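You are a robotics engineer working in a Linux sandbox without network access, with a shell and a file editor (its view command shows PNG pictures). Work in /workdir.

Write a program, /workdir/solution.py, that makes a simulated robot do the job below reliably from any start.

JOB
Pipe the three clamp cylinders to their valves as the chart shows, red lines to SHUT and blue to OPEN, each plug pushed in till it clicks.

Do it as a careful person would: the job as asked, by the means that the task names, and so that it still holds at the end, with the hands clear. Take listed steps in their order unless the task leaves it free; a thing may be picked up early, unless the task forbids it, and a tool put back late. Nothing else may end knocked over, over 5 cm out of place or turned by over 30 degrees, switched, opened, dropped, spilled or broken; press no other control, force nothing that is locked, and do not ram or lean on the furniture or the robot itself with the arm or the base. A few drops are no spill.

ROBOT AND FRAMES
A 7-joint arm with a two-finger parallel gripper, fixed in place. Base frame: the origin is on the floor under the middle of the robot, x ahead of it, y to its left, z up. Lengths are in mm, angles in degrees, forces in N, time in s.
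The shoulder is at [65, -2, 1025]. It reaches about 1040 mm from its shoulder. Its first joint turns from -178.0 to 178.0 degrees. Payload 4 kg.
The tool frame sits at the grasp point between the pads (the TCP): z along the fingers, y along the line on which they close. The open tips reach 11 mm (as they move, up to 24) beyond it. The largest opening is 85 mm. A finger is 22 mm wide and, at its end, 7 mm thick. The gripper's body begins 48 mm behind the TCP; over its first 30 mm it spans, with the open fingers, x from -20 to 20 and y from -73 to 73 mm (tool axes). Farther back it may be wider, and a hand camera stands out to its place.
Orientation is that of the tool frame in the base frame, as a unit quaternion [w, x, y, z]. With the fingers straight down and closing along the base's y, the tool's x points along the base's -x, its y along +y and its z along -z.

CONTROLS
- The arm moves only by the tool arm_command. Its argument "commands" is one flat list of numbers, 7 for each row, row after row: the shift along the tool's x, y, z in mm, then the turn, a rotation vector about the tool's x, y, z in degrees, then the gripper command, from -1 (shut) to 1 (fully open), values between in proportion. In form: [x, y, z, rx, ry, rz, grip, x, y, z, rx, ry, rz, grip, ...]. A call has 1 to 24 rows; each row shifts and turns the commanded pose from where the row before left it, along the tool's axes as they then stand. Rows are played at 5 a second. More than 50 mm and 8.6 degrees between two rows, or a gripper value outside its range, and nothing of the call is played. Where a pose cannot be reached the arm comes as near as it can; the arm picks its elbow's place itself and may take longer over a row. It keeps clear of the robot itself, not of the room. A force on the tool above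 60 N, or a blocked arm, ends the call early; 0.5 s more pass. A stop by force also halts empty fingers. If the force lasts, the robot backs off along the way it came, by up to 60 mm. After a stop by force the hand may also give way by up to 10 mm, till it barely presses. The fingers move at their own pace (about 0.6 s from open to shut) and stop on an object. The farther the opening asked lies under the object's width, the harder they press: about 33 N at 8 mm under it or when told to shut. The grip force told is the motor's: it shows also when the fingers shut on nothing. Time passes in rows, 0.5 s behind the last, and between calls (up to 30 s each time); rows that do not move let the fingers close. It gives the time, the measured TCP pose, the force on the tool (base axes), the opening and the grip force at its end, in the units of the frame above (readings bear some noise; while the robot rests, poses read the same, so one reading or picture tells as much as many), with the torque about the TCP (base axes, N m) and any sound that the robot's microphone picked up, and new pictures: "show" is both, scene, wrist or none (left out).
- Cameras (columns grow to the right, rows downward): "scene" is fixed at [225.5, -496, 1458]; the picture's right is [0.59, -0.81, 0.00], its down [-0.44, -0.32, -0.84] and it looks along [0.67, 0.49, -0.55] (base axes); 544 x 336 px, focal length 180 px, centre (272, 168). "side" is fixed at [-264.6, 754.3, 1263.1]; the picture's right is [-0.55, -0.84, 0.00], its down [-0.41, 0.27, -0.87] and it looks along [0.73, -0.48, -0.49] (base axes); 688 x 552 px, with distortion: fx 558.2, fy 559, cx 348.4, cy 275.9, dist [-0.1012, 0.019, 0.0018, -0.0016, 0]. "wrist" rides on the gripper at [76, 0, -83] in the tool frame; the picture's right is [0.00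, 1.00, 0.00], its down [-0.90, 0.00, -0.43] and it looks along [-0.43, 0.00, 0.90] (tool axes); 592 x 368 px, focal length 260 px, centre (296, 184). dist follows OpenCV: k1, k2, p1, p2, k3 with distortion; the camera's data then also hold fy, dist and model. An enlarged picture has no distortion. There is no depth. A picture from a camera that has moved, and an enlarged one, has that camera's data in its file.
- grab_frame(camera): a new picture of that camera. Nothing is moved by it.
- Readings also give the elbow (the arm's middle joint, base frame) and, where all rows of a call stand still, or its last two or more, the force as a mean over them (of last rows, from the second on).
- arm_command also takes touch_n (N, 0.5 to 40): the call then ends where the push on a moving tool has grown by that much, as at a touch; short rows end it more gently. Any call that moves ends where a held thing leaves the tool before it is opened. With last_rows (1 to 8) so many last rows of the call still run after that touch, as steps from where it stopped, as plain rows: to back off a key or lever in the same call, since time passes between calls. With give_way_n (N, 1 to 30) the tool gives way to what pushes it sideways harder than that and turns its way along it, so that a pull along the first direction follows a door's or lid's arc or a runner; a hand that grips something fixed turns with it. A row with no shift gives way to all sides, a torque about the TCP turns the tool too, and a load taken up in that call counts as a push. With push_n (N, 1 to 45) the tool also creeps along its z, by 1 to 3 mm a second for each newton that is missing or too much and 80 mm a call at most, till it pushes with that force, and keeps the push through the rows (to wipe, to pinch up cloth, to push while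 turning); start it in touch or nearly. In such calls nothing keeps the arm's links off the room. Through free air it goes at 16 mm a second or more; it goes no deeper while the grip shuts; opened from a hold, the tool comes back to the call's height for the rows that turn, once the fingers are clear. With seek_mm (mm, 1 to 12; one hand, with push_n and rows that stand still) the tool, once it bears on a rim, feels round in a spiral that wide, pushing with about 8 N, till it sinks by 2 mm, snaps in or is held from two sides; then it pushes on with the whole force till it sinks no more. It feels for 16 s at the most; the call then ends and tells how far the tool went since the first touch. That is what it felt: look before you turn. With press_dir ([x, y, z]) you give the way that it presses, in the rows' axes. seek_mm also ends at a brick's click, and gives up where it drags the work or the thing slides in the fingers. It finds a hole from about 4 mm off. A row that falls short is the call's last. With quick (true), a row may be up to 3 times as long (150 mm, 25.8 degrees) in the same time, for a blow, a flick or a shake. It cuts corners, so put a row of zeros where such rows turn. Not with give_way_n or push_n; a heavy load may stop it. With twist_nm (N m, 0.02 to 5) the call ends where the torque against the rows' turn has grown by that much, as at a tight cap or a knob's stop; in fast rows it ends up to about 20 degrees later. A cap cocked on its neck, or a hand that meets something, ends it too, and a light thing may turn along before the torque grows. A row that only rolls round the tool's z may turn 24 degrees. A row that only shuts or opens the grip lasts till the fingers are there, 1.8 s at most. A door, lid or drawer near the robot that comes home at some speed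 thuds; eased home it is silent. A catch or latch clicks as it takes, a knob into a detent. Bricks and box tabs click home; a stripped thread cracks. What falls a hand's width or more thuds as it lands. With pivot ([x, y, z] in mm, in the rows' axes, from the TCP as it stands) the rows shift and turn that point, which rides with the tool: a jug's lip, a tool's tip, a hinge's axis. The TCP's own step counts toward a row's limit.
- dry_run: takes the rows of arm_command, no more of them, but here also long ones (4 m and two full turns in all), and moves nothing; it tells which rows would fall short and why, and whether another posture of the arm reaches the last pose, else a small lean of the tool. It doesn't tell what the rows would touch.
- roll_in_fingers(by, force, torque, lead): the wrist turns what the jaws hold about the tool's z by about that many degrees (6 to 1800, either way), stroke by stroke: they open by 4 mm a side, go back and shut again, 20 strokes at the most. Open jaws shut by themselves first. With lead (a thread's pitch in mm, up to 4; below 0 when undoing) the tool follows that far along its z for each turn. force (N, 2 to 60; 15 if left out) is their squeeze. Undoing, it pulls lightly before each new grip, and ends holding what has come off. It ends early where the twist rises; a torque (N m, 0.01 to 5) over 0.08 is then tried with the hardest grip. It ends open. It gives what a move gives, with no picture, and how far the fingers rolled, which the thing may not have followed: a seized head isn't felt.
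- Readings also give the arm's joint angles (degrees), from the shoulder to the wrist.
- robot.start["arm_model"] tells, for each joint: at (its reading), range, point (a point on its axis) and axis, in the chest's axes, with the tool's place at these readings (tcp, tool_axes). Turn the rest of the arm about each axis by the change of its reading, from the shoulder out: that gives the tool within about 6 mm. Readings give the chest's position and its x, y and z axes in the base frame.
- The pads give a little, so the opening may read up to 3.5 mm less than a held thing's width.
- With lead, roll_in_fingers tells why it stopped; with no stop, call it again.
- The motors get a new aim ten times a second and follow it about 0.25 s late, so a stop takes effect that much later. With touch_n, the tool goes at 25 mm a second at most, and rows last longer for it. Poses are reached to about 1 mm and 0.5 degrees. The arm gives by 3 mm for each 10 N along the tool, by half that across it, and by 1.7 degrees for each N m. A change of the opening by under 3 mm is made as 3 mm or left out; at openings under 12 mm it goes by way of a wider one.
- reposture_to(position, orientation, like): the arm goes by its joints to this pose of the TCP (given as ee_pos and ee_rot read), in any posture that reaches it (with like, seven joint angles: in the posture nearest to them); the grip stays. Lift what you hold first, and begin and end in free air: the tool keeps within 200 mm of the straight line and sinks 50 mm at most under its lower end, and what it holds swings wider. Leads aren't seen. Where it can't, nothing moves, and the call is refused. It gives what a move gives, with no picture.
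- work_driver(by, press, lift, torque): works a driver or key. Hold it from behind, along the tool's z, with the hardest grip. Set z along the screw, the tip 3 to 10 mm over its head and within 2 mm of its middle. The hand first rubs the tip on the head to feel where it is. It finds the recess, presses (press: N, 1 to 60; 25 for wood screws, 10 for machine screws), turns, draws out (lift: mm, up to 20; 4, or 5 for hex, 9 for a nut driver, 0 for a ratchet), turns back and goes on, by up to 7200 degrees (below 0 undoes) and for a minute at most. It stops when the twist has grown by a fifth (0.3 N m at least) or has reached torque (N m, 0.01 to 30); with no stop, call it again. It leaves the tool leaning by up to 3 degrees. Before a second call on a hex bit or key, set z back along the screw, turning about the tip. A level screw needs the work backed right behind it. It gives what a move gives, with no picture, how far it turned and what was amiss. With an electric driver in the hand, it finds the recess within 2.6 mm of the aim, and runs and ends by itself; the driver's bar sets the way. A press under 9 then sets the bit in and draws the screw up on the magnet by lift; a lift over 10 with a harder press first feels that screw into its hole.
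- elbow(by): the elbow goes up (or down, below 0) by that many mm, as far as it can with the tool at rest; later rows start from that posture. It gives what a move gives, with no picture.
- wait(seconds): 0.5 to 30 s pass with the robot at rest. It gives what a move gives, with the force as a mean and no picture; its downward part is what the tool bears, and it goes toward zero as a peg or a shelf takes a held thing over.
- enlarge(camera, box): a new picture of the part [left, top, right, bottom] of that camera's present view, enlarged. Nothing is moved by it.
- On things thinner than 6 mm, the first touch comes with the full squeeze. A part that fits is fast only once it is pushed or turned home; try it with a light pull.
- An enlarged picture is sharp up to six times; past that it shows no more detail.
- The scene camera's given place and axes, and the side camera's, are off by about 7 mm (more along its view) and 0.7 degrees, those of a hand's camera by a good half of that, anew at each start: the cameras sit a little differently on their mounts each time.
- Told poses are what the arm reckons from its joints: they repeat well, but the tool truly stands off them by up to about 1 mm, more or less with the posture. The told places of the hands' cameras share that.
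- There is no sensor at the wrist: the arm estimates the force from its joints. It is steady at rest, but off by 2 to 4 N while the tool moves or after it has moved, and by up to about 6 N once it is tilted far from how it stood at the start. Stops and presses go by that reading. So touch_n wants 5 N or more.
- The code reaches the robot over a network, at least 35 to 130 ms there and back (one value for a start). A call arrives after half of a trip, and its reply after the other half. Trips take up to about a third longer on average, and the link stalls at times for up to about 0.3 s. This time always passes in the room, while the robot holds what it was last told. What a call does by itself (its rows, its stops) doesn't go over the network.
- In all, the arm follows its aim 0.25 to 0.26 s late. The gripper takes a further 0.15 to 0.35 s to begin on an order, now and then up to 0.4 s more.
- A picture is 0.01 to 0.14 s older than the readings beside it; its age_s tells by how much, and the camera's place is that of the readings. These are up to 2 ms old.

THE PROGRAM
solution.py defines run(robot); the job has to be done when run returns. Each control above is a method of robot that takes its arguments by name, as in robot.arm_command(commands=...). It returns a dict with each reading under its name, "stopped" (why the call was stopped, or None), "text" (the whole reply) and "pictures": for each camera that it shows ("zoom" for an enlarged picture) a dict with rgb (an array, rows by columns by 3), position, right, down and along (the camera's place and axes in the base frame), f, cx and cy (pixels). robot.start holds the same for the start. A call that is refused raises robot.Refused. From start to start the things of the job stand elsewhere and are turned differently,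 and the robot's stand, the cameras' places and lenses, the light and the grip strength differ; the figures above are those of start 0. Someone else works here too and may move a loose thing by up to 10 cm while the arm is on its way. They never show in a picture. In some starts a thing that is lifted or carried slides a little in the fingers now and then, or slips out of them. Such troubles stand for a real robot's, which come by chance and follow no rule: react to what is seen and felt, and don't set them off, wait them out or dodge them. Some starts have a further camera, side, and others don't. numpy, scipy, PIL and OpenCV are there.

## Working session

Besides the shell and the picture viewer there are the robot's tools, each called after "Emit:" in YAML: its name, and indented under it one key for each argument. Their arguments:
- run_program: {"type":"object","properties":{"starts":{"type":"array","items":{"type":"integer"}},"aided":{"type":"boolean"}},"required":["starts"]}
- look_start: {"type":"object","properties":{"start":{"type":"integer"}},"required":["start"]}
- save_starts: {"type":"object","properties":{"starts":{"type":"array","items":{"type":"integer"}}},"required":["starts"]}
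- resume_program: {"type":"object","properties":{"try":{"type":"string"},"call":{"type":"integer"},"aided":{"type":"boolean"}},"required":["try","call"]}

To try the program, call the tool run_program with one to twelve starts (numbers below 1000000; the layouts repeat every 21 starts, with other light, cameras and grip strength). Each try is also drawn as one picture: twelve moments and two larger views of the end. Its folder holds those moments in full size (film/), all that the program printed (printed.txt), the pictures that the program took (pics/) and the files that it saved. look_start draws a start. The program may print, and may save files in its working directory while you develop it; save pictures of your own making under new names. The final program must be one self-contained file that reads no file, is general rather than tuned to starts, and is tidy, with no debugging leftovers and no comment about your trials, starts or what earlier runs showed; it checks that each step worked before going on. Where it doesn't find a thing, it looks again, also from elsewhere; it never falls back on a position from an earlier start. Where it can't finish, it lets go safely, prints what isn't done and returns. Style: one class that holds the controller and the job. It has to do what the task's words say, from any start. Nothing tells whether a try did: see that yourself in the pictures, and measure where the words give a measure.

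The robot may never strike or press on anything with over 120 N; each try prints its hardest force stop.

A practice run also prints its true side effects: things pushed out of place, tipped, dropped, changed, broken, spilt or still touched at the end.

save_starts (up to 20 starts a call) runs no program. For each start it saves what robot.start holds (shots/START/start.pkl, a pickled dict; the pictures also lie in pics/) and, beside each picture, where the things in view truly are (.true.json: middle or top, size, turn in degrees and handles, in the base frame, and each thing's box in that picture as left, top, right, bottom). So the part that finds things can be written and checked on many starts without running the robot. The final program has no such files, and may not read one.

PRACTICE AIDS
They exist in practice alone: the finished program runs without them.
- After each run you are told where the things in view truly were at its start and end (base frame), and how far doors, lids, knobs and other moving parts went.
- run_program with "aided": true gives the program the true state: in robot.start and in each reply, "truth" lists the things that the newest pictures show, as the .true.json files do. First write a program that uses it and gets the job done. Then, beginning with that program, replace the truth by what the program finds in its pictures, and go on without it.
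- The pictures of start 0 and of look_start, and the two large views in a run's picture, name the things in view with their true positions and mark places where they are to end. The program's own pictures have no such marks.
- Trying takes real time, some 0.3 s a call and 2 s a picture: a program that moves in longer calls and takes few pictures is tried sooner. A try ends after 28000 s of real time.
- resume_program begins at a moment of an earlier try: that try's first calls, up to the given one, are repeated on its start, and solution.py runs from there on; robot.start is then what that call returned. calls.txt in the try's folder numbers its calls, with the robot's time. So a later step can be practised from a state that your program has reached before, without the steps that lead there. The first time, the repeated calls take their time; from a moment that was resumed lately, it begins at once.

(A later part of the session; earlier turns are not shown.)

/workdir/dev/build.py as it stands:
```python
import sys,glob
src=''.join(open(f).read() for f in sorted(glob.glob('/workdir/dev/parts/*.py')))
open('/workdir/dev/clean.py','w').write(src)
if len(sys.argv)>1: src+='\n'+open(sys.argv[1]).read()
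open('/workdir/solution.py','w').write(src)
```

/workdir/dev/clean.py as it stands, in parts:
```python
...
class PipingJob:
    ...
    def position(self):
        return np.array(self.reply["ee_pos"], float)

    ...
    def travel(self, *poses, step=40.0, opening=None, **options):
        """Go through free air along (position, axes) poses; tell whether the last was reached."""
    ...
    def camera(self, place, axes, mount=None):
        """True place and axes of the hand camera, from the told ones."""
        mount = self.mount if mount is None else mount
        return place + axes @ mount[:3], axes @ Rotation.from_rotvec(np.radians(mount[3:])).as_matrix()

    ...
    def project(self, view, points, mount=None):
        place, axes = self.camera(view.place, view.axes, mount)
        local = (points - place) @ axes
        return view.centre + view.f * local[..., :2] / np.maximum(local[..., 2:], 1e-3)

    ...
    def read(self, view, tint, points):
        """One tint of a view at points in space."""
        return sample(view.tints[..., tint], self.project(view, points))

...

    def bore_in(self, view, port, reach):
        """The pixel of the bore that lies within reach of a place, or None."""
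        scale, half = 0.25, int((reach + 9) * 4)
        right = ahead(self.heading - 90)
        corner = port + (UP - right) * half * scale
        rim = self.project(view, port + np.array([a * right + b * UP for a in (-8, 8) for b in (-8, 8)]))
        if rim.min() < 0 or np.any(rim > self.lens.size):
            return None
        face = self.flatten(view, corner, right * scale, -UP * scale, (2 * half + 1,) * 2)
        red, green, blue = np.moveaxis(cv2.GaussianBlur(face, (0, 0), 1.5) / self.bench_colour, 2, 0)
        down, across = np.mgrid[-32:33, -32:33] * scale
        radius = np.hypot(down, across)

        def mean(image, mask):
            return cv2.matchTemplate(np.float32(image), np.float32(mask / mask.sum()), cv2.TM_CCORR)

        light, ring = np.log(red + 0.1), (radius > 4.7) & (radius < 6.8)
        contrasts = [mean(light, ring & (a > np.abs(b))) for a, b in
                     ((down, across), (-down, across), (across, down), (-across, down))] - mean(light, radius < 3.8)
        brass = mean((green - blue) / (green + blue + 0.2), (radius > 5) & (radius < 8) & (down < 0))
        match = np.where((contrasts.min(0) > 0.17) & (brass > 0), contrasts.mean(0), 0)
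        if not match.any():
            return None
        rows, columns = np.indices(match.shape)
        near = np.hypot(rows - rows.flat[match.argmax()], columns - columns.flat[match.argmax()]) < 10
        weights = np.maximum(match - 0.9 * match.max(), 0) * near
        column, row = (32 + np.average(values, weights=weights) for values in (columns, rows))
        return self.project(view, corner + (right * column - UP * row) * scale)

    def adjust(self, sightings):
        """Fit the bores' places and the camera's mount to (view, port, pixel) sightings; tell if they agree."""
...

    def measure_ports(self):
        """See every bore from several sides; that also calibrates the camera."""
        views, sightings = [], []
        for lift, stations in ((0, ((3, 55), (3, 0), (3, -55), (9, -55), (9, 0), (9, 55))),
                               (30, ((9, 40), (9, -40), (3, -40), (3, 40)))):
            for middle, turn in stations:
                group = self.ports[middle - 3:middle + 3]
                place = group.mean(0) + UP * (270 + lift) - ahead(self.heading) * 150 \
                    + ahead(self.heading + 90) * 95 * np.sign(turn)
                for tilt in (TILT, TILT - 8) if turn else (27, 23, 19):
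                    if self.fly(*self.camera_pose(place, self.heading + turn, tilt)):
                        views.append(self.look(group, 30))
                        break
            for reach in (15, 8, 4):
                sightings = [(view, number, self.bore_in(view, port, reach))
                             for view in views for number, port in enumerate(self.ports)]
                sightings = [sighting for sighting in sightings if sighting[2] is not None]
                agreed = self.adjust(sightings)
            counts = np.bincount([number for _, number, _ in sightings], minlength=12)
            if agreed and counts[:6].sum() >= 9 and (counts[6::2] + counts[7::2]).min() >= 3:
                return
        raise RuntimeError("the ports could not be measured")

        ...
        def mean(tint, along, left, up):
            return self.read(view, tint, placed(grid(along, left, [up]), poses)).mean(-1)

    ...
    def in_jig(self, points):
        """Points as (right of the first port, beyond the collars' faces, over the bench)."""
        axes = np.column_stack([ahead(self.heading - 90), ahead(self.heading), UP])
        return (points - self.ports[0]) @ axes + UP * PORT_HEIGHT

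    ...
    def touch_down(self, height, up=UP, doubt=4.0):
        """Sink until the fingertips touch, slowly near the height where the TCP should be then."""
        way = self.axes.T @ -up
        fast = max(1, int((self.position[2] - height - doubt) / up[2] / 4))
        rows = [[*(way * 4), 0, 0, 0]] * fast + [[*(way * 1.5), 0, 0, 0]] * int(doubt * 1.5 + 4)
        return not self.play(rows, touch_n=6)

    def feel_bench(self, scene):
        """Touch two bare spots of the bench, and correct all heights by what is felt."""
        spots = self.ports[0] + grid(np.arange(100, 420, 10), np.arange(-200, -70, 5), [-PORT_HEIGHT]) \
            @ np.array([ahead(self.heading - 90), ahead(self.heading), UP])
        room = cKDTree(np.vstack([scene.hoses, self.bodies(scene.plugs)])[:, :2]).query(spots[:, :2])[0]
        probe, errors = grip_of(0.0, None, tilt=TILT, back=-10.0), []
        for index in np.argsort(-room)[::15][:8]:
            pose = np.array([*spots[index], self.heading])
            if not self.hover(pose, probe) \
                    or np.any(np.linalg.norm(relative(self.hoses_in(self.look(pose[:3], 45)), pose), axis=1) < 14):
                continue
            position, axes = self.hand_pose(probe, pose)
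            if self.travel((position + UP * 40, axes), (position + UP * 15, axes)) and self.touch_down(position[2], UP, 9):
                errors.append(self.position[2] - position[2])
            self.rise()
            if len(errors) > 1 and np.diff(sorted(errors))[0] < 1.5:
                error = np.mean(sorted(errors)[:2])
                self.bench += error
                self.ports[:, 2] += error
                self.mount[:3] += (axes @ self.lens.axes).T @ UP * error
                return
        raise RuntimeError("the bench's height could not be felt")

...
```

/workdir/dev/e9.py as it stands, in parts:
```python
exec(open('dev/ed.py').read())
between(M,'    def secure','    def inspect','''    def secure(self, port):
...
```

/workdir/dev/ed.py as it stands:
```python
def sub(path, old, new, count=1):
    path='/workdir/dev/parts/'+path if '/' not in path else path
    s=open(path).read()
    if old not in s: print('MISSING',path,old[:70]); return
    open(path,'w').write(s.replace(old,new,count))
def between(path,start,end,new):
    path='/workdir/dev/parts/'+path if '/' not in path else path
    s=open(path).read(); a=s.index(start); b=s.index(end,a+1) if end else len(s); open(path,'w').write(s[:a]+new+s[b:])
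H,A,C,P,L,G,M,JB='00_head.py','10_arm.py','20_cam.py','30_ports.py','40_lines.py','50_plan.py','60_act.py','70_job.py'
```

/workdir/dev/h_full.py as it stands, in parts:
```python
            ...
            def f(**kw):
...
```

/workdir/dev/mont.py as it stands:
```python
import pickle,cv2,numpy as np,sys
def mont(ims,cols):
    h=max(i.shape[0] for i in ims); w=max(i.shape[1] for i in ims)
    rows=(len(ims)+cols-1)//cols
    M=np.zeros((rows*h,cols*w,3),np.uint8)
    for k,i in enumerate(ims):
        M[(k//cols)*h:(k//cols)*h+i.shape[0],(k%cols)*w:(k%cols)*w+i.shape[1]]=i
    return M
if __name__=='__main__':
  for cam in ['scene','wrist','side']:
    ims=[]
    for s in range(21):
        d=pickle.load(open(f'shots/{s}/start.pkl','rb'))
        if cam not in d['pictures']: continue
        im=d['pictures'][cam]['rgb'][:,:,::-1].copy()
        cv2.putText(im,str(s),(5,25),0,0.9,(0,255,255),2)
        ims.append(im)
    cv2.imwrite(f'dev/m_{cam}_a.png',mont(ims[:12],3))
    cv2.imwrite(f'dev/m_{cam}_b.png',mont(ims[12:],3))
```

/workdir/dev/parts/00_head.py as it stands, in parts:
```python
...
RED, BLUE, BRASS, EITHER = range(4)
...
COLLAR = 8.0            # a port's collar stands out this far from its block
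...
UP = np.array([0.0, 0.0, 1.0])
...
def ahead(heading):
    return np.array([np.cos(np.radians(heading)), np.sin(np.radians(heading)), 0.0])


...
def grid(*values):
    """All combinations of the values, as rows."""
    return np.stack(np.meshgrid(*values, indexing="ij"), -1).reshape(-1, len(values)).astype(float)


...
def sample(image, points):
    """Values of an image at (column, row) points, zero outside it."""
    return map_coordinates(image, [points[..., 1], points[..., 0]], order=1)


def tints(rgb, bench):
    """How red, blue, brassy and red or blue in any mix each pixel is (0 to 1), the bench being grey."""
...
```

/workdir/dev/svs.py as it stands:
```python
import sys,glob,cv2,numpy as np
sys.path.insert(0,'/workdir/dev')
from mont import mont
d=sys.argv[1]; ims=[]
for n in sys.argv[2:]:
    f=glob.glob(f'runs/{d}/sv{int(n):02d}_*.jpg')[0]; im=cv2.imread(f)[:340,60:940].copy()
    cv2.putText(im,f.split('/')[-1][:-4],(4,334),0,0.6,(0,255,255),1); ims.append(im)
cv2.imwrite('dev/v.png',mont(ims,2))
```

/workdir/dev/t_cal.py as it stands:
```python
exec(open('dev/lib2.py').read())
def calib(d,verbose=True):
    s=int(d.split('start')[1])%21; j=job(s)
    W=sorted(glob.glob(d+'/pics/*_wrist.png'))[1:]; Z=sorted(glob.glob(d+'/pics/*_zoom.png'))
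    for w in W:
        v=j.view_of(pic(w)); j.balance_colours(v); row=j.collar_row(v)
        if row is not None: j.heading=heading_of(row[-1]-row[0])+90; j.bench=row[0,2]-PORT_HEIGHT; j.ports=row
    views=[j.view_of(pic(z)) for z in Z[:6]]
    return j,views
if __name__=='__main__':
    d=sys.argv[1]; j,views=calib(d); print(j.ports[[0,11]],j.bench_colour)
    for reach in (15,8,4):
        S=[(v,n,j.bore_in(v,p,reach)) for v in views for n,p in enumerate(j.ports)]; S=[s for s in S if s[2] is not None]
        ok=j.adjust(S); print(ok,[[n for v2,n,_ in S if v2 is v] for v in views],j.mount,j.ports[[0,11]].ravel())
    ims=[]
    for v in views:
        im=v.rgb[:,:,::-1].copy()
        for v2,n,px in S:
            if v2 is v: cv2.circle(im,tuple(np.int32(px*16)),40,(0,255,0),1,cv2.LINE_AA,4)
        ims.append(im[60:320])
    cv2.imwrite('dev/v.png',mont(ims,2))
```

View /workdir/dev/v.png

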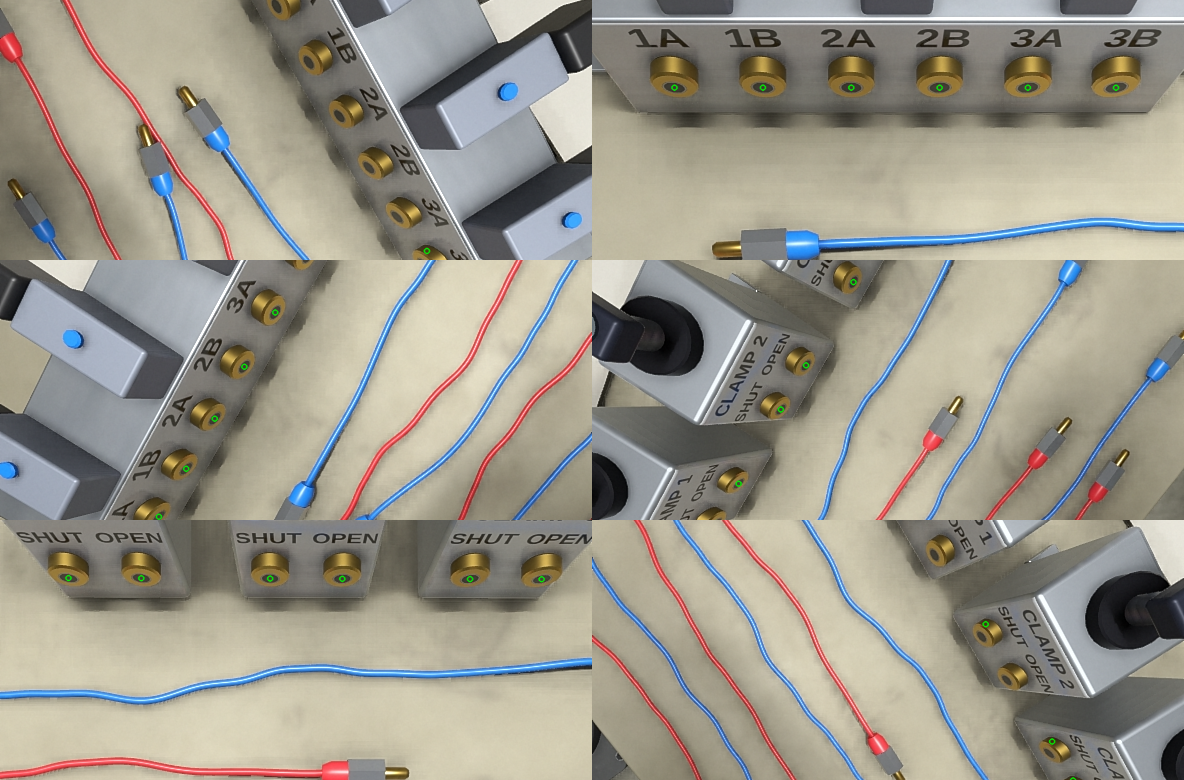

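```bash
cd /workdir; cat > dev/e10.py <<'E'
exec(open('dev/ed.py').read())
sub(P,'''    def bore_in(''','''    def centred(self, view):
        """A view shifted so that the collars are expected where brass shows in it."""
        per_mm = view.f / np.linalg.norm(self.ports - view.place, axis=1).min()
        brass = cv2.GaussianBlur(view.tints[..., BRASS], (0, 0), 4 * per_mm)
        shifts = grid(*[np.arange(-26, 26, 0.5) * per_mm] * 2)
        collars = self.project(view, self.ports + ahead(self.heading) * COLLAR / 2)
        best = np.argmax(sample(brass, collars + shifts[:, None]).sum(1))
        return Record(**{**vars(view), "centre": view.centre + shifts[best]})

    def bore_in(''')
between(P,'            for reach in (15, 8, 4):','        raise RuntimeError("the ports could','''            if self.calibrate(views):
                return
''')
between(P,'    def measure_ports','        for lift, stations','''    def calibrate(self, views):
        """Find the bores in these views and fit to them; tell whether nearly all were found and agree."""
        for rough, reach in ((True, 7), (False, 5), (False, 4)):
            sightings = []
            for view in views:
                searched = self.centred(view) if rough else view
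                pixels = [self.bore_in(searched, port, reach) for port in self.ports]
                sightings += [(view, number, pixel) for number, pixel in enumerate(pixels) if pixel is not None]
            agreed = self.adjust(sightings)
        counts = np.bincount([number for _, number, _ in sightings], minlength=12)
        return agreed and counts.min() >= 2 and counts.sum() >= 31

    def measure_ports(self):
        """See every bore from several sides; that also calibrates the camera."""
        views = []
''')
E
python3 dev/e10.py; cat > dev/t_cal2.py <<'E'
import sys
__name__='x'
exec(open('dev/t_cal.py').read())
for d in sorted(glob.glob('runs/*_start*')):
    if not os.path.exists(d+'/log.txt') or not glob.glob(d+'/state15.pkl')+glob.glob(d+'/state1[67].pkl'): continue
    j,views=calib(d); keep={}; f=j.adjust
    def g(S): keep['S']=S; return f(S)
    j.adjust=g; p0=j.ports.copy(); ok=j.calibrate(views); S=keep['S']
    res=np.array([np.linalg.norm(j.project(v,j.ports[n])-px)*np.linalg.norm(j.ports[n]-v.place)/v.f for v,n,px in S])
    print(d[5:],ok,''.join(str(sum(v2 is v for v2,_,_ in S))[-1] for v in views),'res %.2f %.2f'%(np.median(res),res.max()),j.mount,'z %.1f'%(j.bench-740),'moved',j.in_jig(p0[5])-j.in_jig(j.ports[5]))
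E
python3 dev/t_cal2.py
```

```text
014_start0 True 666666 res 0.16 0.37 [ -1.8   1.6 -10.1   0.3  -0.4  -0.3] z -0.4 moved [  6.3   3.2 -11. ]
015_start1 True 666666 res 0.20 0.62 [ 0.8 -0.5 -2.6 -0.1 -0.1  0.6] z 0.8 moved [-1.6  5.9 -2.6]
015_start15 True 666666 res 0.21 0.71 [-1.3 -1.  -1.4 -0.1 -0.3  0.5] z 3.5 moved [2.2 3.9 0.2]
015_start5 True 666666 res 0.09 0.20 [-3.5 -1.6 -3.7  0.   0.2 -0.2] z 1.2 moved [ 2.6  2.4 -3.1]
015_start9 True 666666 res 0.09 0.18 [-4.6 -1.9 -0.4  0.1 -0.1 -0.1] z 0.9 moved [5.6 2.2 1.3]
016_start12 True 666666 res 0.12 0.32 [-3.2 -3.8 -8.4 -0.2  0.1 -0.3] z 2.0 moved [ 3.3  1.2 -5.3]
016_start4 True 666666 res 0.24 0.59 [-1.   0.3  2.9 -0.   0.2 -0.2] z 0.2 moved [0.7 5.5 4.1]
016_start5 True 666666 res 0.09 0.18 [-3.6 -1.8 -2.8 -0.   0.2 -0.2] z 0.4 moved [ 2.3  2.6 -1.9]
017_start3 True 666666 res 0.19 0.53 [-0.2 -2.6 -4.  -0.4 -0.2  0.2] z 0.5 moved [ 1.8  4.  -0.7]
017_start4 True 666666 res 0.18 0.33 [-1.6  0.1  3.1 -0.1  0.3 -0.2] z -0.0 moved [0.5 5.6 3.5]
017_start7 True 666666 res 0.17 0.49 [ 0.4 -2.5  2.   0.1 -0.2  0. ] z 0.9 moved [0.8 3.3 3.1]
022_start6 True 666666 res 0.09 0.17 [-1.4  1.1 -4.3 -0.2 -0.3  0.3] z 0.7 moved [ 3.2  6.1 -3.4]
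022_start7 True 666666 res 0.16 0.71 [ 0.5 -2.6  1.7  0.1 -0.2 -0. ] z 1.2 moved [1.2 2.3 4.7]
022_start8 True 666666 res 0.17 0.36 [ 6.5 -2.4  0.3 -0.1  0.4  0.2] z -0.4 moved [-9.7  4.8  5.6]
023_start10 True 666666 res 0.12 0.45 [-3.  -3.5  6.  -0.3  0.5  0.1] z 0.6 moved [-0.6  4.7  9.6]
023_start11 True 666666 res 0.22 0.40 [-4.4 -0.8  2.9  0.   0.4 -0.3] z 1.4 moved [2.4 3.7 4.3]
023_start13 True 666666 res 0.29 0.48 [-3.7  0.7 -5.1 -0.  -0.2 -0.2] z 0.9 moved [ 5.1  5.4 -5. ]
023_start14 True 666666 res 0.14 0.29 [-2.3  0.4 -0.4  0.2  0.3 -0.3] z 0.3 moved [1.5 3.6 1.3]
023_start8 True 666666 res 0.23 0.35 [ 6.7 -2.3  0.1 -0.1  0.4  0.3] z -0.3 moved [-9.1  4.9  6. ]Traceback (most recent call last):
  File "/workdir/dev/t_cal2.py", line 8, in <module>
    j.adjust=g; p0=j.ports.copy(); ok=j.calibrate(views); S=keep['S']
                   ^^^^^^^^^^^^
AttributeError: 'NoneType' object has no attribute 'copy'
```

```bash
cd /workdir; ls runs/025_start0/pics | head -14 | tr '\n' ' '; ls runs/025_start0/pics | wc -l; sed -i "s/sorted(glob.glob('runs\/\*_start\*'))/sorted(glob.glob('runs\/'+sys.argv[1]+'*_start*'))/; s/^    j,views=calib(d); keep={}; f=j.adjust/    j,views=calib(d); keep={}; f=j.adjust\n    if j.ports is None: print(d,'no wrist pic'); continue/" dev/t_cal2.py; python3 dev/t_cal2.py 025; du -sh runs; df -h /workdir | tail -1
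```

```text
000_scene.json 000_scene.png 000_side.json 000_side.png 000_wrist.json 000_wrist.png 004_wrist.json 004_wrist.png 006_wrist.json 006_wrist.png 008_zoom.json 008_zoom.png 011_zoom.json 011_zoom.png 202
025_start0 True 666666 res 0.20 0.34 [ -2.1   1.9 -11.1   0.3  -0.3  -0.4] z 0.6 moved [  6.1   3.3 -13.5]
025_start17 True 666666 res 0.16 0.28 [ 1.1 -0.9  3.7 -0.1 -0.1  0.5] z 0.7 moved [-1.7  6.5  5.6]
025_start18 True 666666 res 0.20 0.70 [-0.1  3.4 -1.4 -0.3  0.3 -0.1] z 0.3 moved [-1.6 10.6  0.5]
025_start19 True 666666 res 0.10 0.22 [-0.8 -0.3  2.2 -0.  -0.3 -0.2] z 0.5 moved [3.4 5.9 1.3]
025_start8 True 666666 res 0.16 0.38 [ 6.5 -2.4  0.2 -0.1  0.4  0.2] z -0.3 moved [-9.   4.9  6. ]
2.4G	runs
/dev/vda        252G  4.0G   78G   5% /
```

```bash
cd /workdir; cat > dev/e11.py <<'E'
exec(open('dev/ed.py').read())
between(P,'    def calibrate','    def measure_ports','''    def calibrate(self, views):
        """Find the bores in these views and fit to them; keep the fit only if six views show them and agree."""
        guess = self.mount, self.heading, self.ports, self.bench
        for rough, reach in ((True, 7), (False, 5), (False, 4)):
            sightings, telling = [], 0
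            for view in views:
                searched = self.centred(view) if rough else view
                pixels = [self.bore_in(searched, port, reach) for port in self.ports]
                found = [(view, number, pixel) for number, pixel in enumerate(pixels) if pixel is not None]
                if len(found) >= 5:
                    sightings, telling = sightings + found, telling + 1
            agreed = self.adjust(sightings)
        if agreed and telling >= 6 and np.bincount([number for _, number, _ in sightings], minlength=12).min() >= 2:
            return True
        self.mount, self.heading, self.ports, self.bench = guess
        return False

''')
sub(M,'''            if self.travel((position + UP * 40, axes), (position + UP * 15, axes)) and self.touch_down(position[2], UP, 9):
''','''            if self.travel((position + UP * 40, axes), (position + UP * 15, axes)) \\
                    and self.touch_down(position[2], UP, 9) and abs(self.position[2] - position[2]) < 8:
''')
E
python3 dev/e11.py; cat > dev/t_cal3.py <<'E'
import sys
__name__='x'
exec(open('dev/t_cal.py').read())
rng=np.random.default_rng(1); pic0=pic; out=[]
for d in sorted(glob.glob('runs/02[235]_start*')):
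    pic=pic0; j,views=calib(d)
    if j.ports is None: continue
    j.calibrate(views); ref=j.ports.copy(); m0=j.mount.copy(); row=[]
    for k in range(4):
        m=rng.normal(size=6)*[3,3,5,.35,.35,.35]*1.7
        def pic(p):
            q=pic0(p); A=np.column_stack([q[k] for k in ('right','down','along')]); P,A=j.camera(q['position'],A,m0)
            A=A@Rotation.from_rotvec(np.radians(m[3:])).as_matrix().T; q['position']=P-A@m[:3]; q['right'],q['down'],q['along']=A.T; return q
        j2,v2=calib(d)
        if j2.ports is None or len(j2.ports)!=12: row.append('norow'); continue
        ok=j2.calibrate(v2); e=j2.ports-ref
        row.append(('%.1f/%.1f'%(np.linalg.norm(e[:,:2],axis=1).max(),e[:,2].mean())) if ok else f'FAIL{m}')
    print(d[5:],*row)
E
python3 dev/t_cal3.py
```

```text
022_start2 0.1/-0.0 0.1/-0.1 0.1/-0.1 0.1/-0.0
022_start6 0.1/0.1 0.1/-0.0 0.1/0.1 0.1/0.1
022_start7 0.2/-0.0 0.1/0.0 0.1/-0.1 0.1/-0.1
022_start8 0.3/-0.1 0.2/0.0 0.0/-0.1 0.2/-0.1
023_start10 0.2/-0.2 0.2/-0.1 0.2/-0.1 0.2/-0.1
023_start11 0.3/-0.0 0.2/-0.1 0.0/-0.0 0.3/-0.1
023_start13 0.0/0.0 0.3/0.1 0.1/-0.0 0.2/0.0
023_start14 0.1/0.0 0.1/0.0 0.1/-0.1 0.2/-0.0
023_start16 0.2/0.1 0.3/0.0 0.1/-0.1 0.1/0.0
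023_start8 0.0/-0.0 0.1/-0.0 0.2/0.0 0.2/-0.1
025_start0 0.1/0.2 0.1/0.0 0.2/0.2 0.0/0.0
025_start17 0.2/0.0 0.3/-0.2 0.2/-0.1 0.2/-0.1
025_start18 0.2/-0.1 0.1/-0.1 0.1/0.0 0.2/-0.0
025_start19 0.2/0.0 0.1/-0.0 0.3/0.0 0.1/0.1
025_start20 0.2/-0.1 0.2/0.1 0.1/0.1 0.1/0.2
025_start8 0.1/-0.1 0.2/-0.0 0.0/-0.1 0.1/-0.1
```

```bash
cd /workdir; for s in 8 17 19; do echo == $s; grep -E "^ sv|> (shift_line|plug_in)|close_look.*None|lower False|left the|freeing_move.*None|take None" runs/025_start$s/log.txt | sed -E 's/ +/ /g; s/\[ /[/g; s/emptied \[\]//' | awk '/^ sv/{sv=$2;next} /^ >/{last="sv" sv $0; next} {if(last!="")print last; last=""; print}' | cut -c1-150; done; python3 dev/svs.py 025_start19 1 2 3 4 5 6 7 8
```

```text
== 8
sv9 > plug_in task R[461 -138 -83]s1.38->10 p141 (#196)
 #204 21 18.0 [443. -136.7 76.7] F [1. -1. 0.] w 0.0 t 392 J -10 31 38 -78 row 3: the held thing left the tool; the commanded pose is now the mea 
sv13 > plug_in task B[26 -219 93]s1.35->5 p195 (#270)
 < close_look FIRM@[26 -219 93] None
sv14 > plug_in task B[26 -219 93]s1.32->5 p196 (#276)
 < close_look FIRM@[26 -219 93] None
== 17
sv3 > shift_line B[-46 -2 99]s1.62 move g(t0 l27 u0 o20 b-0)@[-46 -2 99] to [-86 -9 99] rest [-89 -7 97] w30 (#63)
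 < close_look g(t0 l27 u0 o20 b-0)@[-46 -2 99] None
sv4 > shift_line B[-47 -2 99]s1.61 move g(t0 l0 u0 o20 b-13)@[-47 -2 99] to [-86 -9 99] rest [-89 -7 97] w30 (#69)
 < close_look g(t0 l0 u0 o20 b-13)@[-47 -2 99] None
== 19
 < freeing_move task B[457 -24 -73]s1.48->9 p-41 22.0 None
 < freeing_move task B[36 -22 93]s1.57->1 p-23 22.0 None
sv1 > shift_line B[603 -31 -90]s1.44 move g(t0 l0 u0 o23 b0)@[603 -31 -90] to [607 -56 -110] rest [611 -56 -107] w29 (#34)
 < freeing_move task B[457 -24 -74]s1.47->9 p-41 22.0 None
 < freeing_move task B[36 -21 89]s1.56->1 p-22 22.0 None
sv5 > shift_line B[106 -50 19]s1.51 move g(t0 l0 u0 o23 b0)@[106 -50 19] to [120 -30 19] rest [120 -29 16] w30 (#97)
 #105 5 9.0 [110. -44.2 48.2] F [-2. -1. 2.] w 0.0 t 188 J -13 14 40 2 row 1: the held thing left the tool; the commanded pose is now the mea 
sv7 > plug_in task B[90 -28 23]s1.57->1 p-20 (#128)
 #136 16 18.0 [94.5 -35.3 57.7] F [1. -1. 0.] w 0.0 t 236 J -9 5 17 12 row 2: the held thing left the tool; the commanded pose is now the mea 
```

View /workdir/dev/v.png

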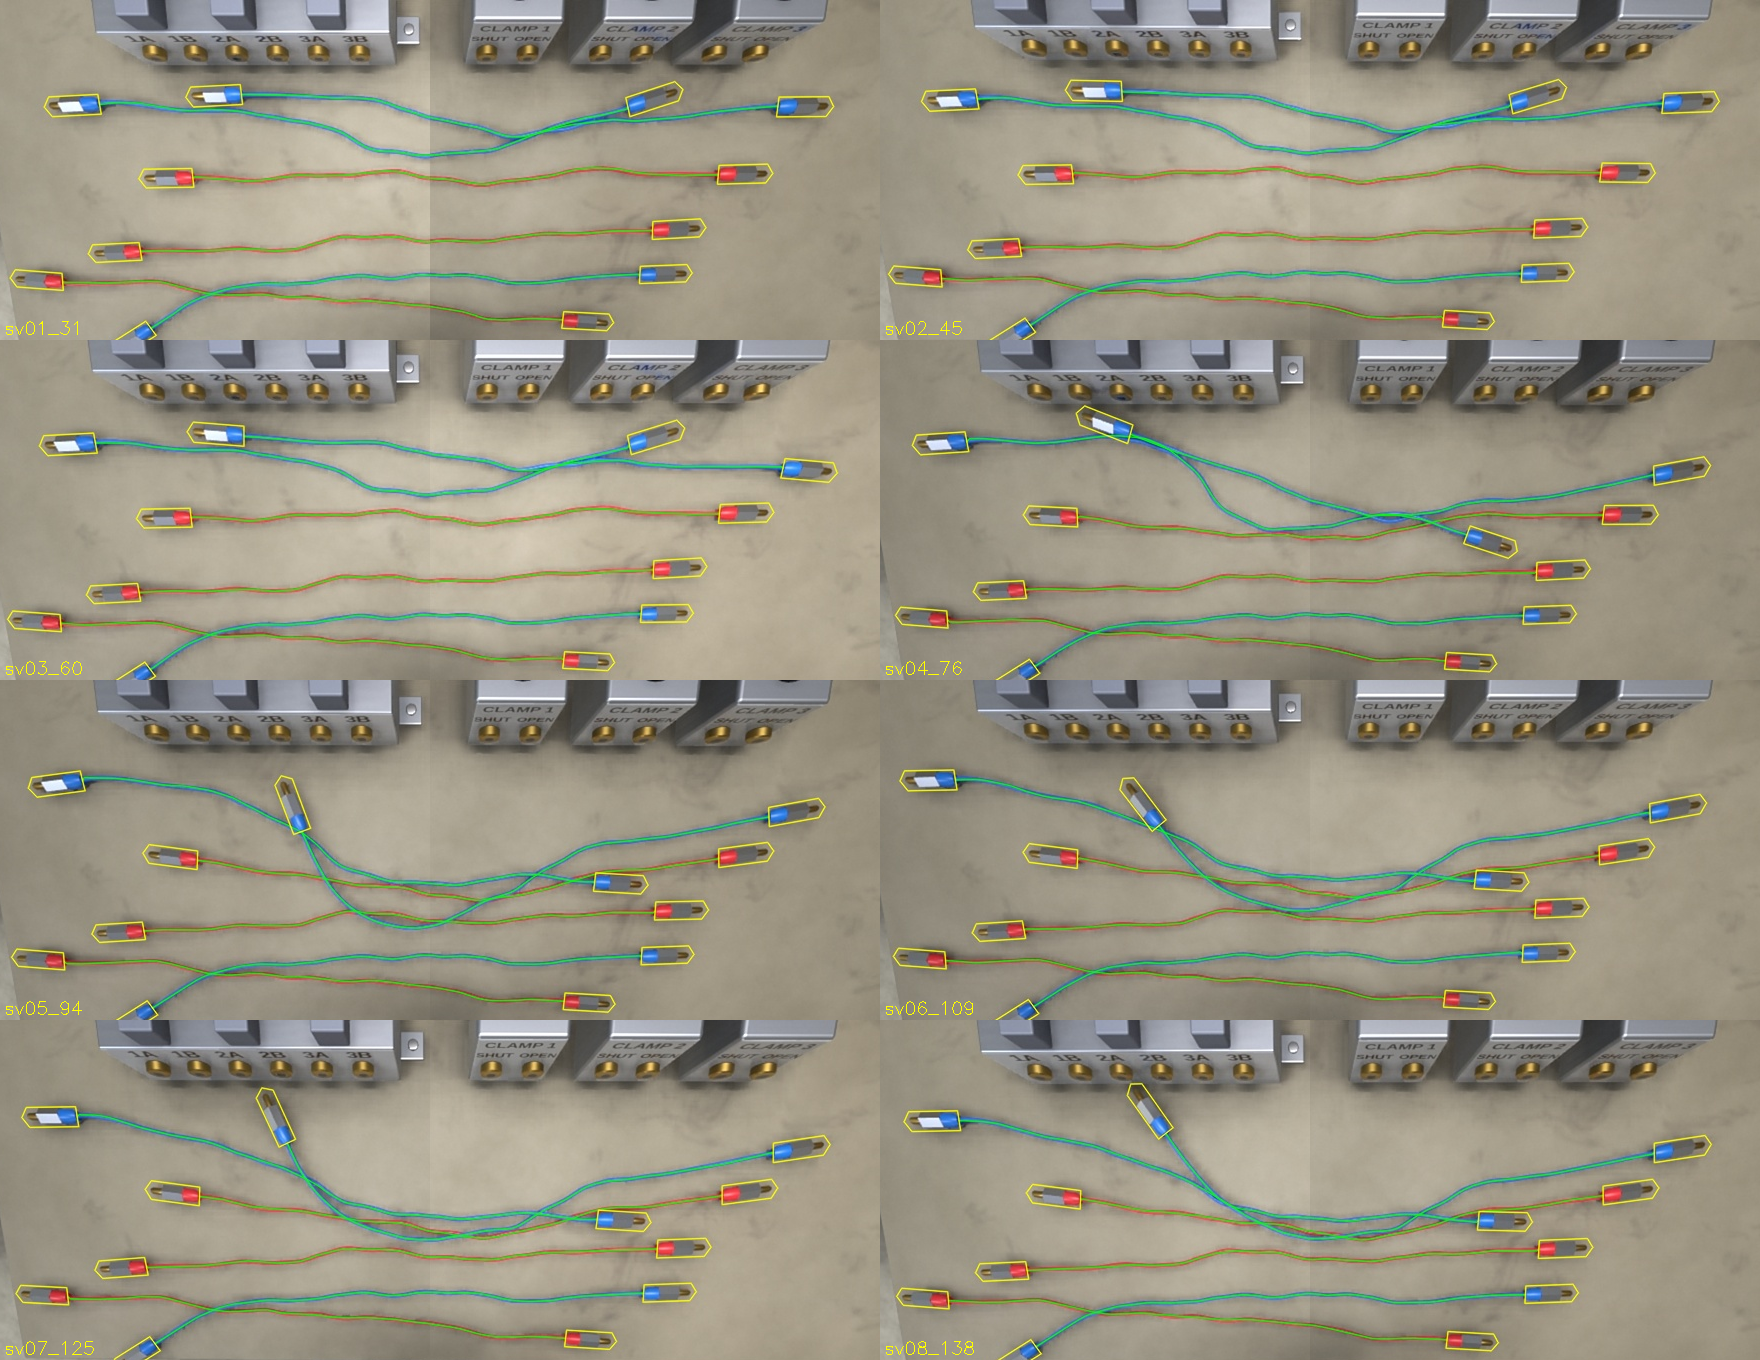

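```bash
cd /workdir; awk '/^ sv 1 /,/^ sv 2 /' runs/025_start19/log.txt | grep -v "line " | tail -16 | cut -c1-150; ls runs/025_start19 | grep -v -E "^(sv|state)"; python3 dev/build.py dev/h_full.py; python3 -c "import solution"
```

```text
   < close_look  g(t0 l0 u0 o23 b0)@[603 -31 -90] [602 -31 -89]
   > lower g(t0 l0 u0 o23 b0) [602 -31 -89] (#36)
    #37 4  [601.9 -30.7  51.7] F [ 1. -3. -0.] w 23.1 t 67 J -2 2 64 -49  
    #38 2  [602.  -30.   48.9] F [-1. -2.  1.] w 23.1 t 68 J -2 2 64 -48  
    #39 2  [601.5 -31.9  48.3] F [-2. -1.  0.] w 23.1 t 69 J -2 2 64 -48  
    #40 2  [601.3 -30.1  47.9] F [-1. -2.  0.] w 23.1 t 70 J -2 2 64 -49  
    #41 8 7 [602.  -30.7  28.6] F [-1.  1.  1.] w 23.1 t 72 J -2 2 62 -49  
   < lower True
   #42 1  [602.9 -28.5  38.2] F [-2. -1. 13.] w 0.0 t 73 J -2 2 62 -49  
   #43 1  [603.  -30.4  37.4] F [-1.  1. -0.] w 22.8 t 75 J -2 2 63 -49  
   #44 4  [601.7 -29.9  73.1] F [-1.  0.  0.] w 22.8 t 76 J -2 2 68 -49  
 #45 5  [601.5 -30.  170.8] F [-2. -1.  0.] w 22.8 t 78 J -1 1 80 -48  
 > survey 0 (#45)
  #46 13  [ 243.7 -197.8  351.5] F [-1.  0.  0.] w 85.3 t 81 J -20 -8 67 22  
 < survey 
 sv 2 emptied []
acts.pkl
calls.txt
film
film.png
log.txt
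pics
printed.txt
solution.py
```

Emit:
run_program:
  starts: [18,22,26,30,33,36]
  aided: true

```text
start 18: the program ran to its end; ended at 697 s after 378 calls; force stops 0; side effects: none; picture: runs/026_start18/film.png
truly, at the start (base frame, mm): red air line middle [352.0, 261.0, 743.0]; red air plug middle [146.0, 459.0, 747.0], turned 46.0 degrees; red air plug middle [557.0, 64.0, 747.0], turned 46.0 degrees; red air line middle [401.0, 318.0, 743.0]; red air plug middle [216.0, 534.0, 747.0], turned 41.0 degrees; red air plug middle [591.0, 106.0, 747.0], turned 41.0 degrees; red air line middle [421.0, 388.0, 743.0]; red air plug middle [221.0, 591.0, 747.0], turned 45.0 degrees; red air plug middle [621.0, 185.0, 747.0], turned 45.0 degrees; blue air line middle [448.0, 214.0, 743.0]; blue air plug middle [255.0, 423.0, 747.0], turned 43.0 degrees; blue air plug middle [642.0, 5.0, 747.0], turned 43.0 degrees; blue air line middle [514.0, 255.0, 743.0]; blue air plug middle [329.0, 470.0, 747.0], turned 31.0 degrees; blue air plug middle [723.0, 61.0, 747.0], turned 48.0 degrees; blue air line middle [567.0, 310.0, 743.0]
truly, at the end (base frame, mm): red air line middle [375.0, 359.0, 758.0]; red air plug middle [366.0, 557.0, 780.0], turned -45.0 degrees; red air plug middle [572.0, 350.0, 780.0], turned 135.0 degrees; red air line middle [495.0, 260.0, 757.0]; red air plug middle [467.0, 455.0, 780.0], turned -45.0 degrees; red air plug middle [713.0, 209.0, 780.0], turned 135.0 degrees; red air line middle [441.0, 308.0, 757.0]; red air plug middle [416.0, 506.0, 780.0], turned -45.0 degrees; red air plug middle [643.0, 279.0, 780.0], turned 135.0 degrees; blue air line middle [531.0, 220.0, 757.0]; blue air plug middle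 [493.0, 429.0, 780.0], turned 89.0 degrees; blue air plug middle [739.0, 183.0, 780.0], turned 135.0 degrees; blue air line middle [432.0, 323.0, 755.0]; blue air plug middle [391.0, 531.0, 780.0], turned -45.0 degrees; blue air plug middle [598.0, 325.0, 780.0], turned 135.0 degrees; blue air line middle [462.0, 287.0, 756.0]
f <slip> f P8 f P2 l14/0 f P9 l+17 f P3 f P1 f P7 f P10 f P4 f P11 f P5 f P6 f P0

start 22: the program ran to its end; ended at 811 s after 431 calls; force stops 0; side effects: none; picture: runs/026_start22/film.png
truly, at the start (base frame, mm): red air line middle [425.0, 200.0, 743.0]; red air plug middle [230.0, 408.0, 747.0], turned 43.0 degrees; red air plug middle [621.0, -7.0, 747.0], turned 43.0 degrees; red air line middle [412.0, 281.0, 743.0]; red air plug middle [197.0, 469.0, 747.0], turned 49.0 degrees; red air plug middle [627.0, 94.0, 747.0], turned 49.0 degrees; red air line middle [544.0, 315.0, 744.0]; red air plug middle [347.0, 514.0, 747.0], turned 52.0 degrees; red air plug middle [762.0, 141.0, 747.0], turned 58.0 degrees; blue air line middle [479.0, 162.0, 743.0]; blue air plug middle [283.0, 369.0, 747.0], turned 43.0 degrees; blue air plug middle [675.0, -45.0, 747.0], turned 43.0 degrees; blue air line middle [590.0, 189.0, 743.0]; blue air plug middle [390.0, 392.0, 747.0], turned 45.0 degrees; blue air plug middle [790.0, -14.0, 747.0], turned 45.0 degrees; blue air line middle [625.0, 232.0, 745.0]
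truly, at the end (base frame, mm): red air line middle [575.0, 175.0, 758.0]; red air plug middle [538.0, 384.0, 780.0], turned -45.0 degrees; red air plug middle [784.0, 138.0, 780.0], turned -70.0 degrees; red air line middle [448.0, 288.0, 756.0]; red air plug middle [436.0, 486.0, 780.0], turned -45.0 degrees; red air plug middle [643.0, 279.0, 780.0], turned 135.0 degrees; red air line middle [501.0, 265.0, 755.0]; red air plug middle [487.0, 435.0, 780.0], turned -45.0 degrees; red air plug middle [713.0, 209.0, 780.0], turned 135.0 degrees; blue air line middle [598.0, 152.0, 758.0]; blue air plug middle [564.0, 358.0, 780.0], turned -45.0 degrees; blue air plug middle [810.0, 112.0, 780.0], turned -40.0 degrees; blue air line middle [529.0, 225.0, 755.0]; blue air plug middle [513.0, 409.0, 780.0], turned -45.0 degrees; blue air plug middle [739.0, 183.0, 780.0], turned 136.0 degrees; blue air line middle [533.0, 259.0, 757.0]
? l14/0 l27/0 f P2 f P8 f P9 f P3 l-13 l14/0 f P1 f P7 f <slip> f P0 f P6 f P4 l f P10 NOCLICK out10:4.9 f P5 f P11

start 26: the program ran to its end; ended at 876 s after 480 calls; force stops 0; side effects: none; picture: runs/026_start26/film.png
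truly, at the start (base frame, mm): red air line middle [436.0, 193.0, 743.0]; red air plug middle [241.0, 401.0, 747.0], turned 43.0 degrees; red air plug middle [631.0, -15.0, 747.0], turned 43.0 degrees; red air line middle [540.0, 176.0, 743.0]; red air plug middle [338.0, 377.0, 747.0], turned 45.0 degrees; red air plug middle [742.0, -25.0, 747.0], turned 45.0 degrees; red air line middle [505.0, 341.0, 744.0]; red air plug middle [307.0, 545.0, 747.0], turned 43.0 degrees; red air plug middle [723.0, 159.0, 747.0], turned 55.0 degrees; blue air line middle [505.0, 156.0, 743.0]; blue air plug middle [302.0, 357.0, 747.0], turned 45.0 degrees; blue air plug middle [709.0, -43.0, 747.0], turned 45.0 degrees; blue air line middle [634.0, 175.0, 743.0]; blue air plug middle [412.0, 353.0, 747.0], turned 51.0 degrees; blue air plug middle [856.0, -4.0, 747.0], turned 50.0 degrees; blue air line middle [588.0, 260.0, 744.0]
truly, at the end (base frame, mm): red air line middle [516.0, 231.0, 757.0]; red air plug middle [487.0, 435.0, 780.0], turned -45.0 degrees; red air plug middle [713.0, 209.0, 780.0], turned 135.0 degrees; red air line middle [565.0, 189.0, 759.0]; red air plug middle [538.0, 384.0, 780.0], turned -45.0 degrees; red air plug middle [784.0, 138.0, 780.0], turned 135.0 degrees; red air line middle [476.0, 283.0, 758.0]; red air plug middle [436.0, 486.0, 780.0], turned -45.0 degrees; red air plug middle [643.0, 279.0, 780.0], turned 135.0 degrees; blue air line middle [493.0, 256.0, 758.0]; blue air plug middle [462.0, 460.0, 780.0], turned -45.0 degrees; blue air plug middle [668.0, 254.0, 780.0], turned 135.0 degrees; blue air line middle [603.0, 156.0, 754.0]; blue air plug middle [564.0, 358.0, 780.0], turned -45.0 degrees; blue air plug middle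 [810.0, 112.0, 780.0], turned 136.0 degrees; blue air line middle [533.0, 219.0, 755.0]
p l14/0 f P0 ? C l-13 f P6 <slip> l! l14/0 f P9 l14/0 f P3 l21/0 f P11 p f P5 f P2 l! lu f P8 f P1 f P7 f P10 f P4

start 30: the program ran to its end; ended at 784 s after 440 calls; force stops 0; side effects: none; picture: runs/026_start30/film.png
truly, at the start (base frame, mm): red air line middle [201.0, -335.0, 743.0]; red air plug middle [404.0, -134.0, 747.0], turned -45.0 degrees; red air plug middle [-1.0, -536.0, 747.0], turned -45.0 degrees; red air line middle [277.0, -353.0, 743.0]; red air plug middle [469.0, -142.0, 747.0], turned -42.0 degrees; red air plug middle [85.0, -564.0, 747.0], turned -42.0 degrees; red air line middle [397.0, -381.0, 744.0]; red air plug middle [559.0, -153.0, 747.0], turned -36.0 degrees; red air plug middle [234.0, -595.0, 747.0], turned -59.0 degrees; blue air line middle [188.0, -416.0, 743.0]; blue air plug middle [364.0, -192.0, 747.0], turned -38.0 degrees; blue air plug middle [-4.0, -625.0, 747.0], turned -45.0 degrees; blue air line middle [245.0, -461.0, 743.0]; blue air plug middle [444.0, -258.0, 747.0], turned -44.0 degrees; blue air plug middle [46.0, -665.0, 747.0], turned -44.0 degrees; blue air line middle [270.0, -521.0, 743.0]
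truly, at the end (base frame, mm): red air line middle [228.0, -457.0, 762.0]; red air plug middle [419.0, -432.0, 780.0], turned -135.0 degrees; red air plug middle [173.0, -678.0, 780.0], turned -153.0 degrees; red air line middle [312.0, -364.0, 756.0]; red air plug middle [521.0, -330.0, 780.0], turned 26.0 degrees; red air plug middle [315.0, -537.0, 780.0], turned 45.0 degrees; red air line middle [274.0, -409.0, 756.0]; red air plug middle [470.0, -381.0, 780.0], turned -135.0 degrees; red air plug middle [244.0, -607.0, 780.0], turned 45.0 degrees; blue air line middle [187.0, -493.0, 759.0]; blue air plug middle [394.0, -458.0, 780.0], turned -135.0 degrees; blue air plug middle [148.0, -704.0, 780.0], turned 45.0 degrees; blue air line middle [252.0, -425.0, 756.0]; blue air plug middle [445.0, -407.0, 780.0], turned -135.0 degrees; blue air plug middle [218.0, -633.0, 780.0], turned 45.0 degrees; blue air line middle [290.0, -391.0, 756.0]
l21/0 l-13! l-13u! ? f P8 f <slip> f P2 l14/0 f P1 l14/0 f P7 f P9 f P3 f P0 f <slip> l f P6 f P4 f P10 f P5 f P11

start 33: the program ran to its end; ended at 797 s after 413 calls; force stops 0; side effects: none; picture: runs/026_start33/film.png
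truly, at the start (base frame, mm): red air line middle [407.0, 215.0, 743.0]; red air plug middle [207.0, 418.0, 747.0], turned 45.0 degrees; red air plug middle [607.0, 11.0, 747.0], turned 45.0 degrees; red air line middle [464.0, 280.0, 743.0]; red air plug middle [256.0, 474.0, 747.0], turned 56.0 degrees; red air plug middle [659.0, 72.0, 747.0], turned 43.0 degrees; red air line middle [501.0, 388.0, 743.0]; red air plug middle [291.0, 581.0, 747.0], turned 52.0 degrees; red air plug middle [709.0, 193.0, 747.0], turned 47.0 degrees; blue air line middle [515.0, 169.0, 743.0]; blue air plug middle [307.0, 364.0, 747.0], turned 47.0 degrees; blue air plug middle [724.0, -25.0, 747.0], turned 47.0 degrees; blue air line middle [538.0, 243.0, 743.0]; blue air plug middle [309.0, 407.0, 747.0], turned 69.0 degrees; blue air plug middle [750.0, 53.0, 747.0], turned 48.0 degrees; blue air line middle [541.0, 322.0, 743.0]
truly, at the end (base frame, mm): red air line middle [413.0, 321.0, 757.0]; red air plug middle [401.0, 521.0, 780.0], turned -45.0 degrees; red air plug middle [607.0, 315.0, 780.0], turned 137.0 degrees; red air line middle [535.0, 224.0, 755.0]; red air plug middle [503.0, 419.0, 780.0], turned -45.0 degrees; red air plug middle [749.0, 173.0, 780.0], turned 136.0 degrees; red air line middle [496.0, 257.0, 758.0]; red air plug middle [452.0, 470.0, 780.0], turned -45.0 degrees; red air plug middle [678.0, 244.0, 780.0], turned 135.0 degrees; blue air line middle [440.0, 297.0, 757.0]; blue air plug middle [426.0, 496.0, 780.0], turned -45.0 degrees; blue air plug middle [633.0, 289.0, 780.0], turned 135.0 degrees; blue air line middle [560.0, 199.0, 756.0]; blue air plug middle [528.0, 394.0, 780.0], turned -45.0 degrees; blue air plug middle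 [774.0, 148.0, 780.0], turned 135.0 degrees; blue air line middle [521.0, 231.0, 756.0]
l21/0 l14/20u l14/0 f P3 l14/0 f P9 f P2 f P8 f P10 f P4 f P11 l14/0! l14/0u! f P5 f P1 f P7 f P6 f P0

start 36: the program ran to its end; ended at 748 s after 413 calls; force stops 0; side effects: none; picture: runs/026_start36/film.png
truly, at the start (base frame, mm): red air line middle [480.0, -41.0, 743.0]; red air plug middle [473.0, 244.0, 747.0], turned 2.0 degrees; red air plug middle [488.0, -326.0, 747.0], turned 2.0 degrees; red air line middle [565.0, -64.0, 743.0]; red air plug middle [558.0, 221.0, 747.0], turned 1.0 degrees; red air plug middle [572.0, -349.0, 747.0], turned 1.0 degrees; red air line middle [615.0, -35.0, 743.0]; red air plug middle [608.0, 249.0, 747.0], turned 1.0 degrees; red air plug middle [610.0, -320.0, 747.0], turned -2.0 degrees; blue air line middle [519.0, -184.0, 743.0]; blue air plug middle [534.0, 101.0, 747.0], turned -3.0 degrees; blue air plug middle [505.0, -468.0, 747.0], turned -3.0 degrees; blue air line middle [602.0, -213.0, 743.0]; blue air plug middle [590.0, 72.0, 747.0], turned 3.0 degrees; blue air plug middle [616.0, -497.0, 747.0], turned 4.0 degrees; blue air line middle [659.0, -124.0, 743.0]
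truly, at the end (base frame, mm): red air line middle [569.0, -13.0, 758.0]; red air plug middle [702.0, 135.0, 780.0], turned -90.0 degrees; red air plug middle [702.0, -157.0, 780.0], turned 90.0 degrees; red air line middle [585.0, -174.0, 756.0]; red air plug middle [702.0, -9.0, 780.0], turned -90.0 degrees; red air plug middle [702.0, -357.0, 780.0], turned 90.0 degrees; red air line middle [587.0, -108.0, 757.0]; red air plug middle [702.0, 63.0, 780.0], turned -90.0 degrees; red air plug middle [702.0, -257.0, 780.0], turned 90.0 degrees; blue air line middle [570.0, -46.0, 758.0]; blue air plug middle [702.0, 99.0, 780.0], turned -90.0 degrees; blue air plug middle [702.0, -193.0, 780.0], turned 90.0 degrees; blue air line middle [584.0, -209.0, 755.0]; blue air plug middle [702.0, -45.0, 780.0], turned -90.0 degrees; blue air plug middle [702.0, -393.0, 780.0], turned 90.0 degrees; blue air line middle [584.0, -144.0, 757.0]
l14/0 l21/0 f P3 l! lu! l14/0 f P9 f P2 l f P8 f P10 f P4 f P11 f P5 f P1 f P7 f P6 f P0
```

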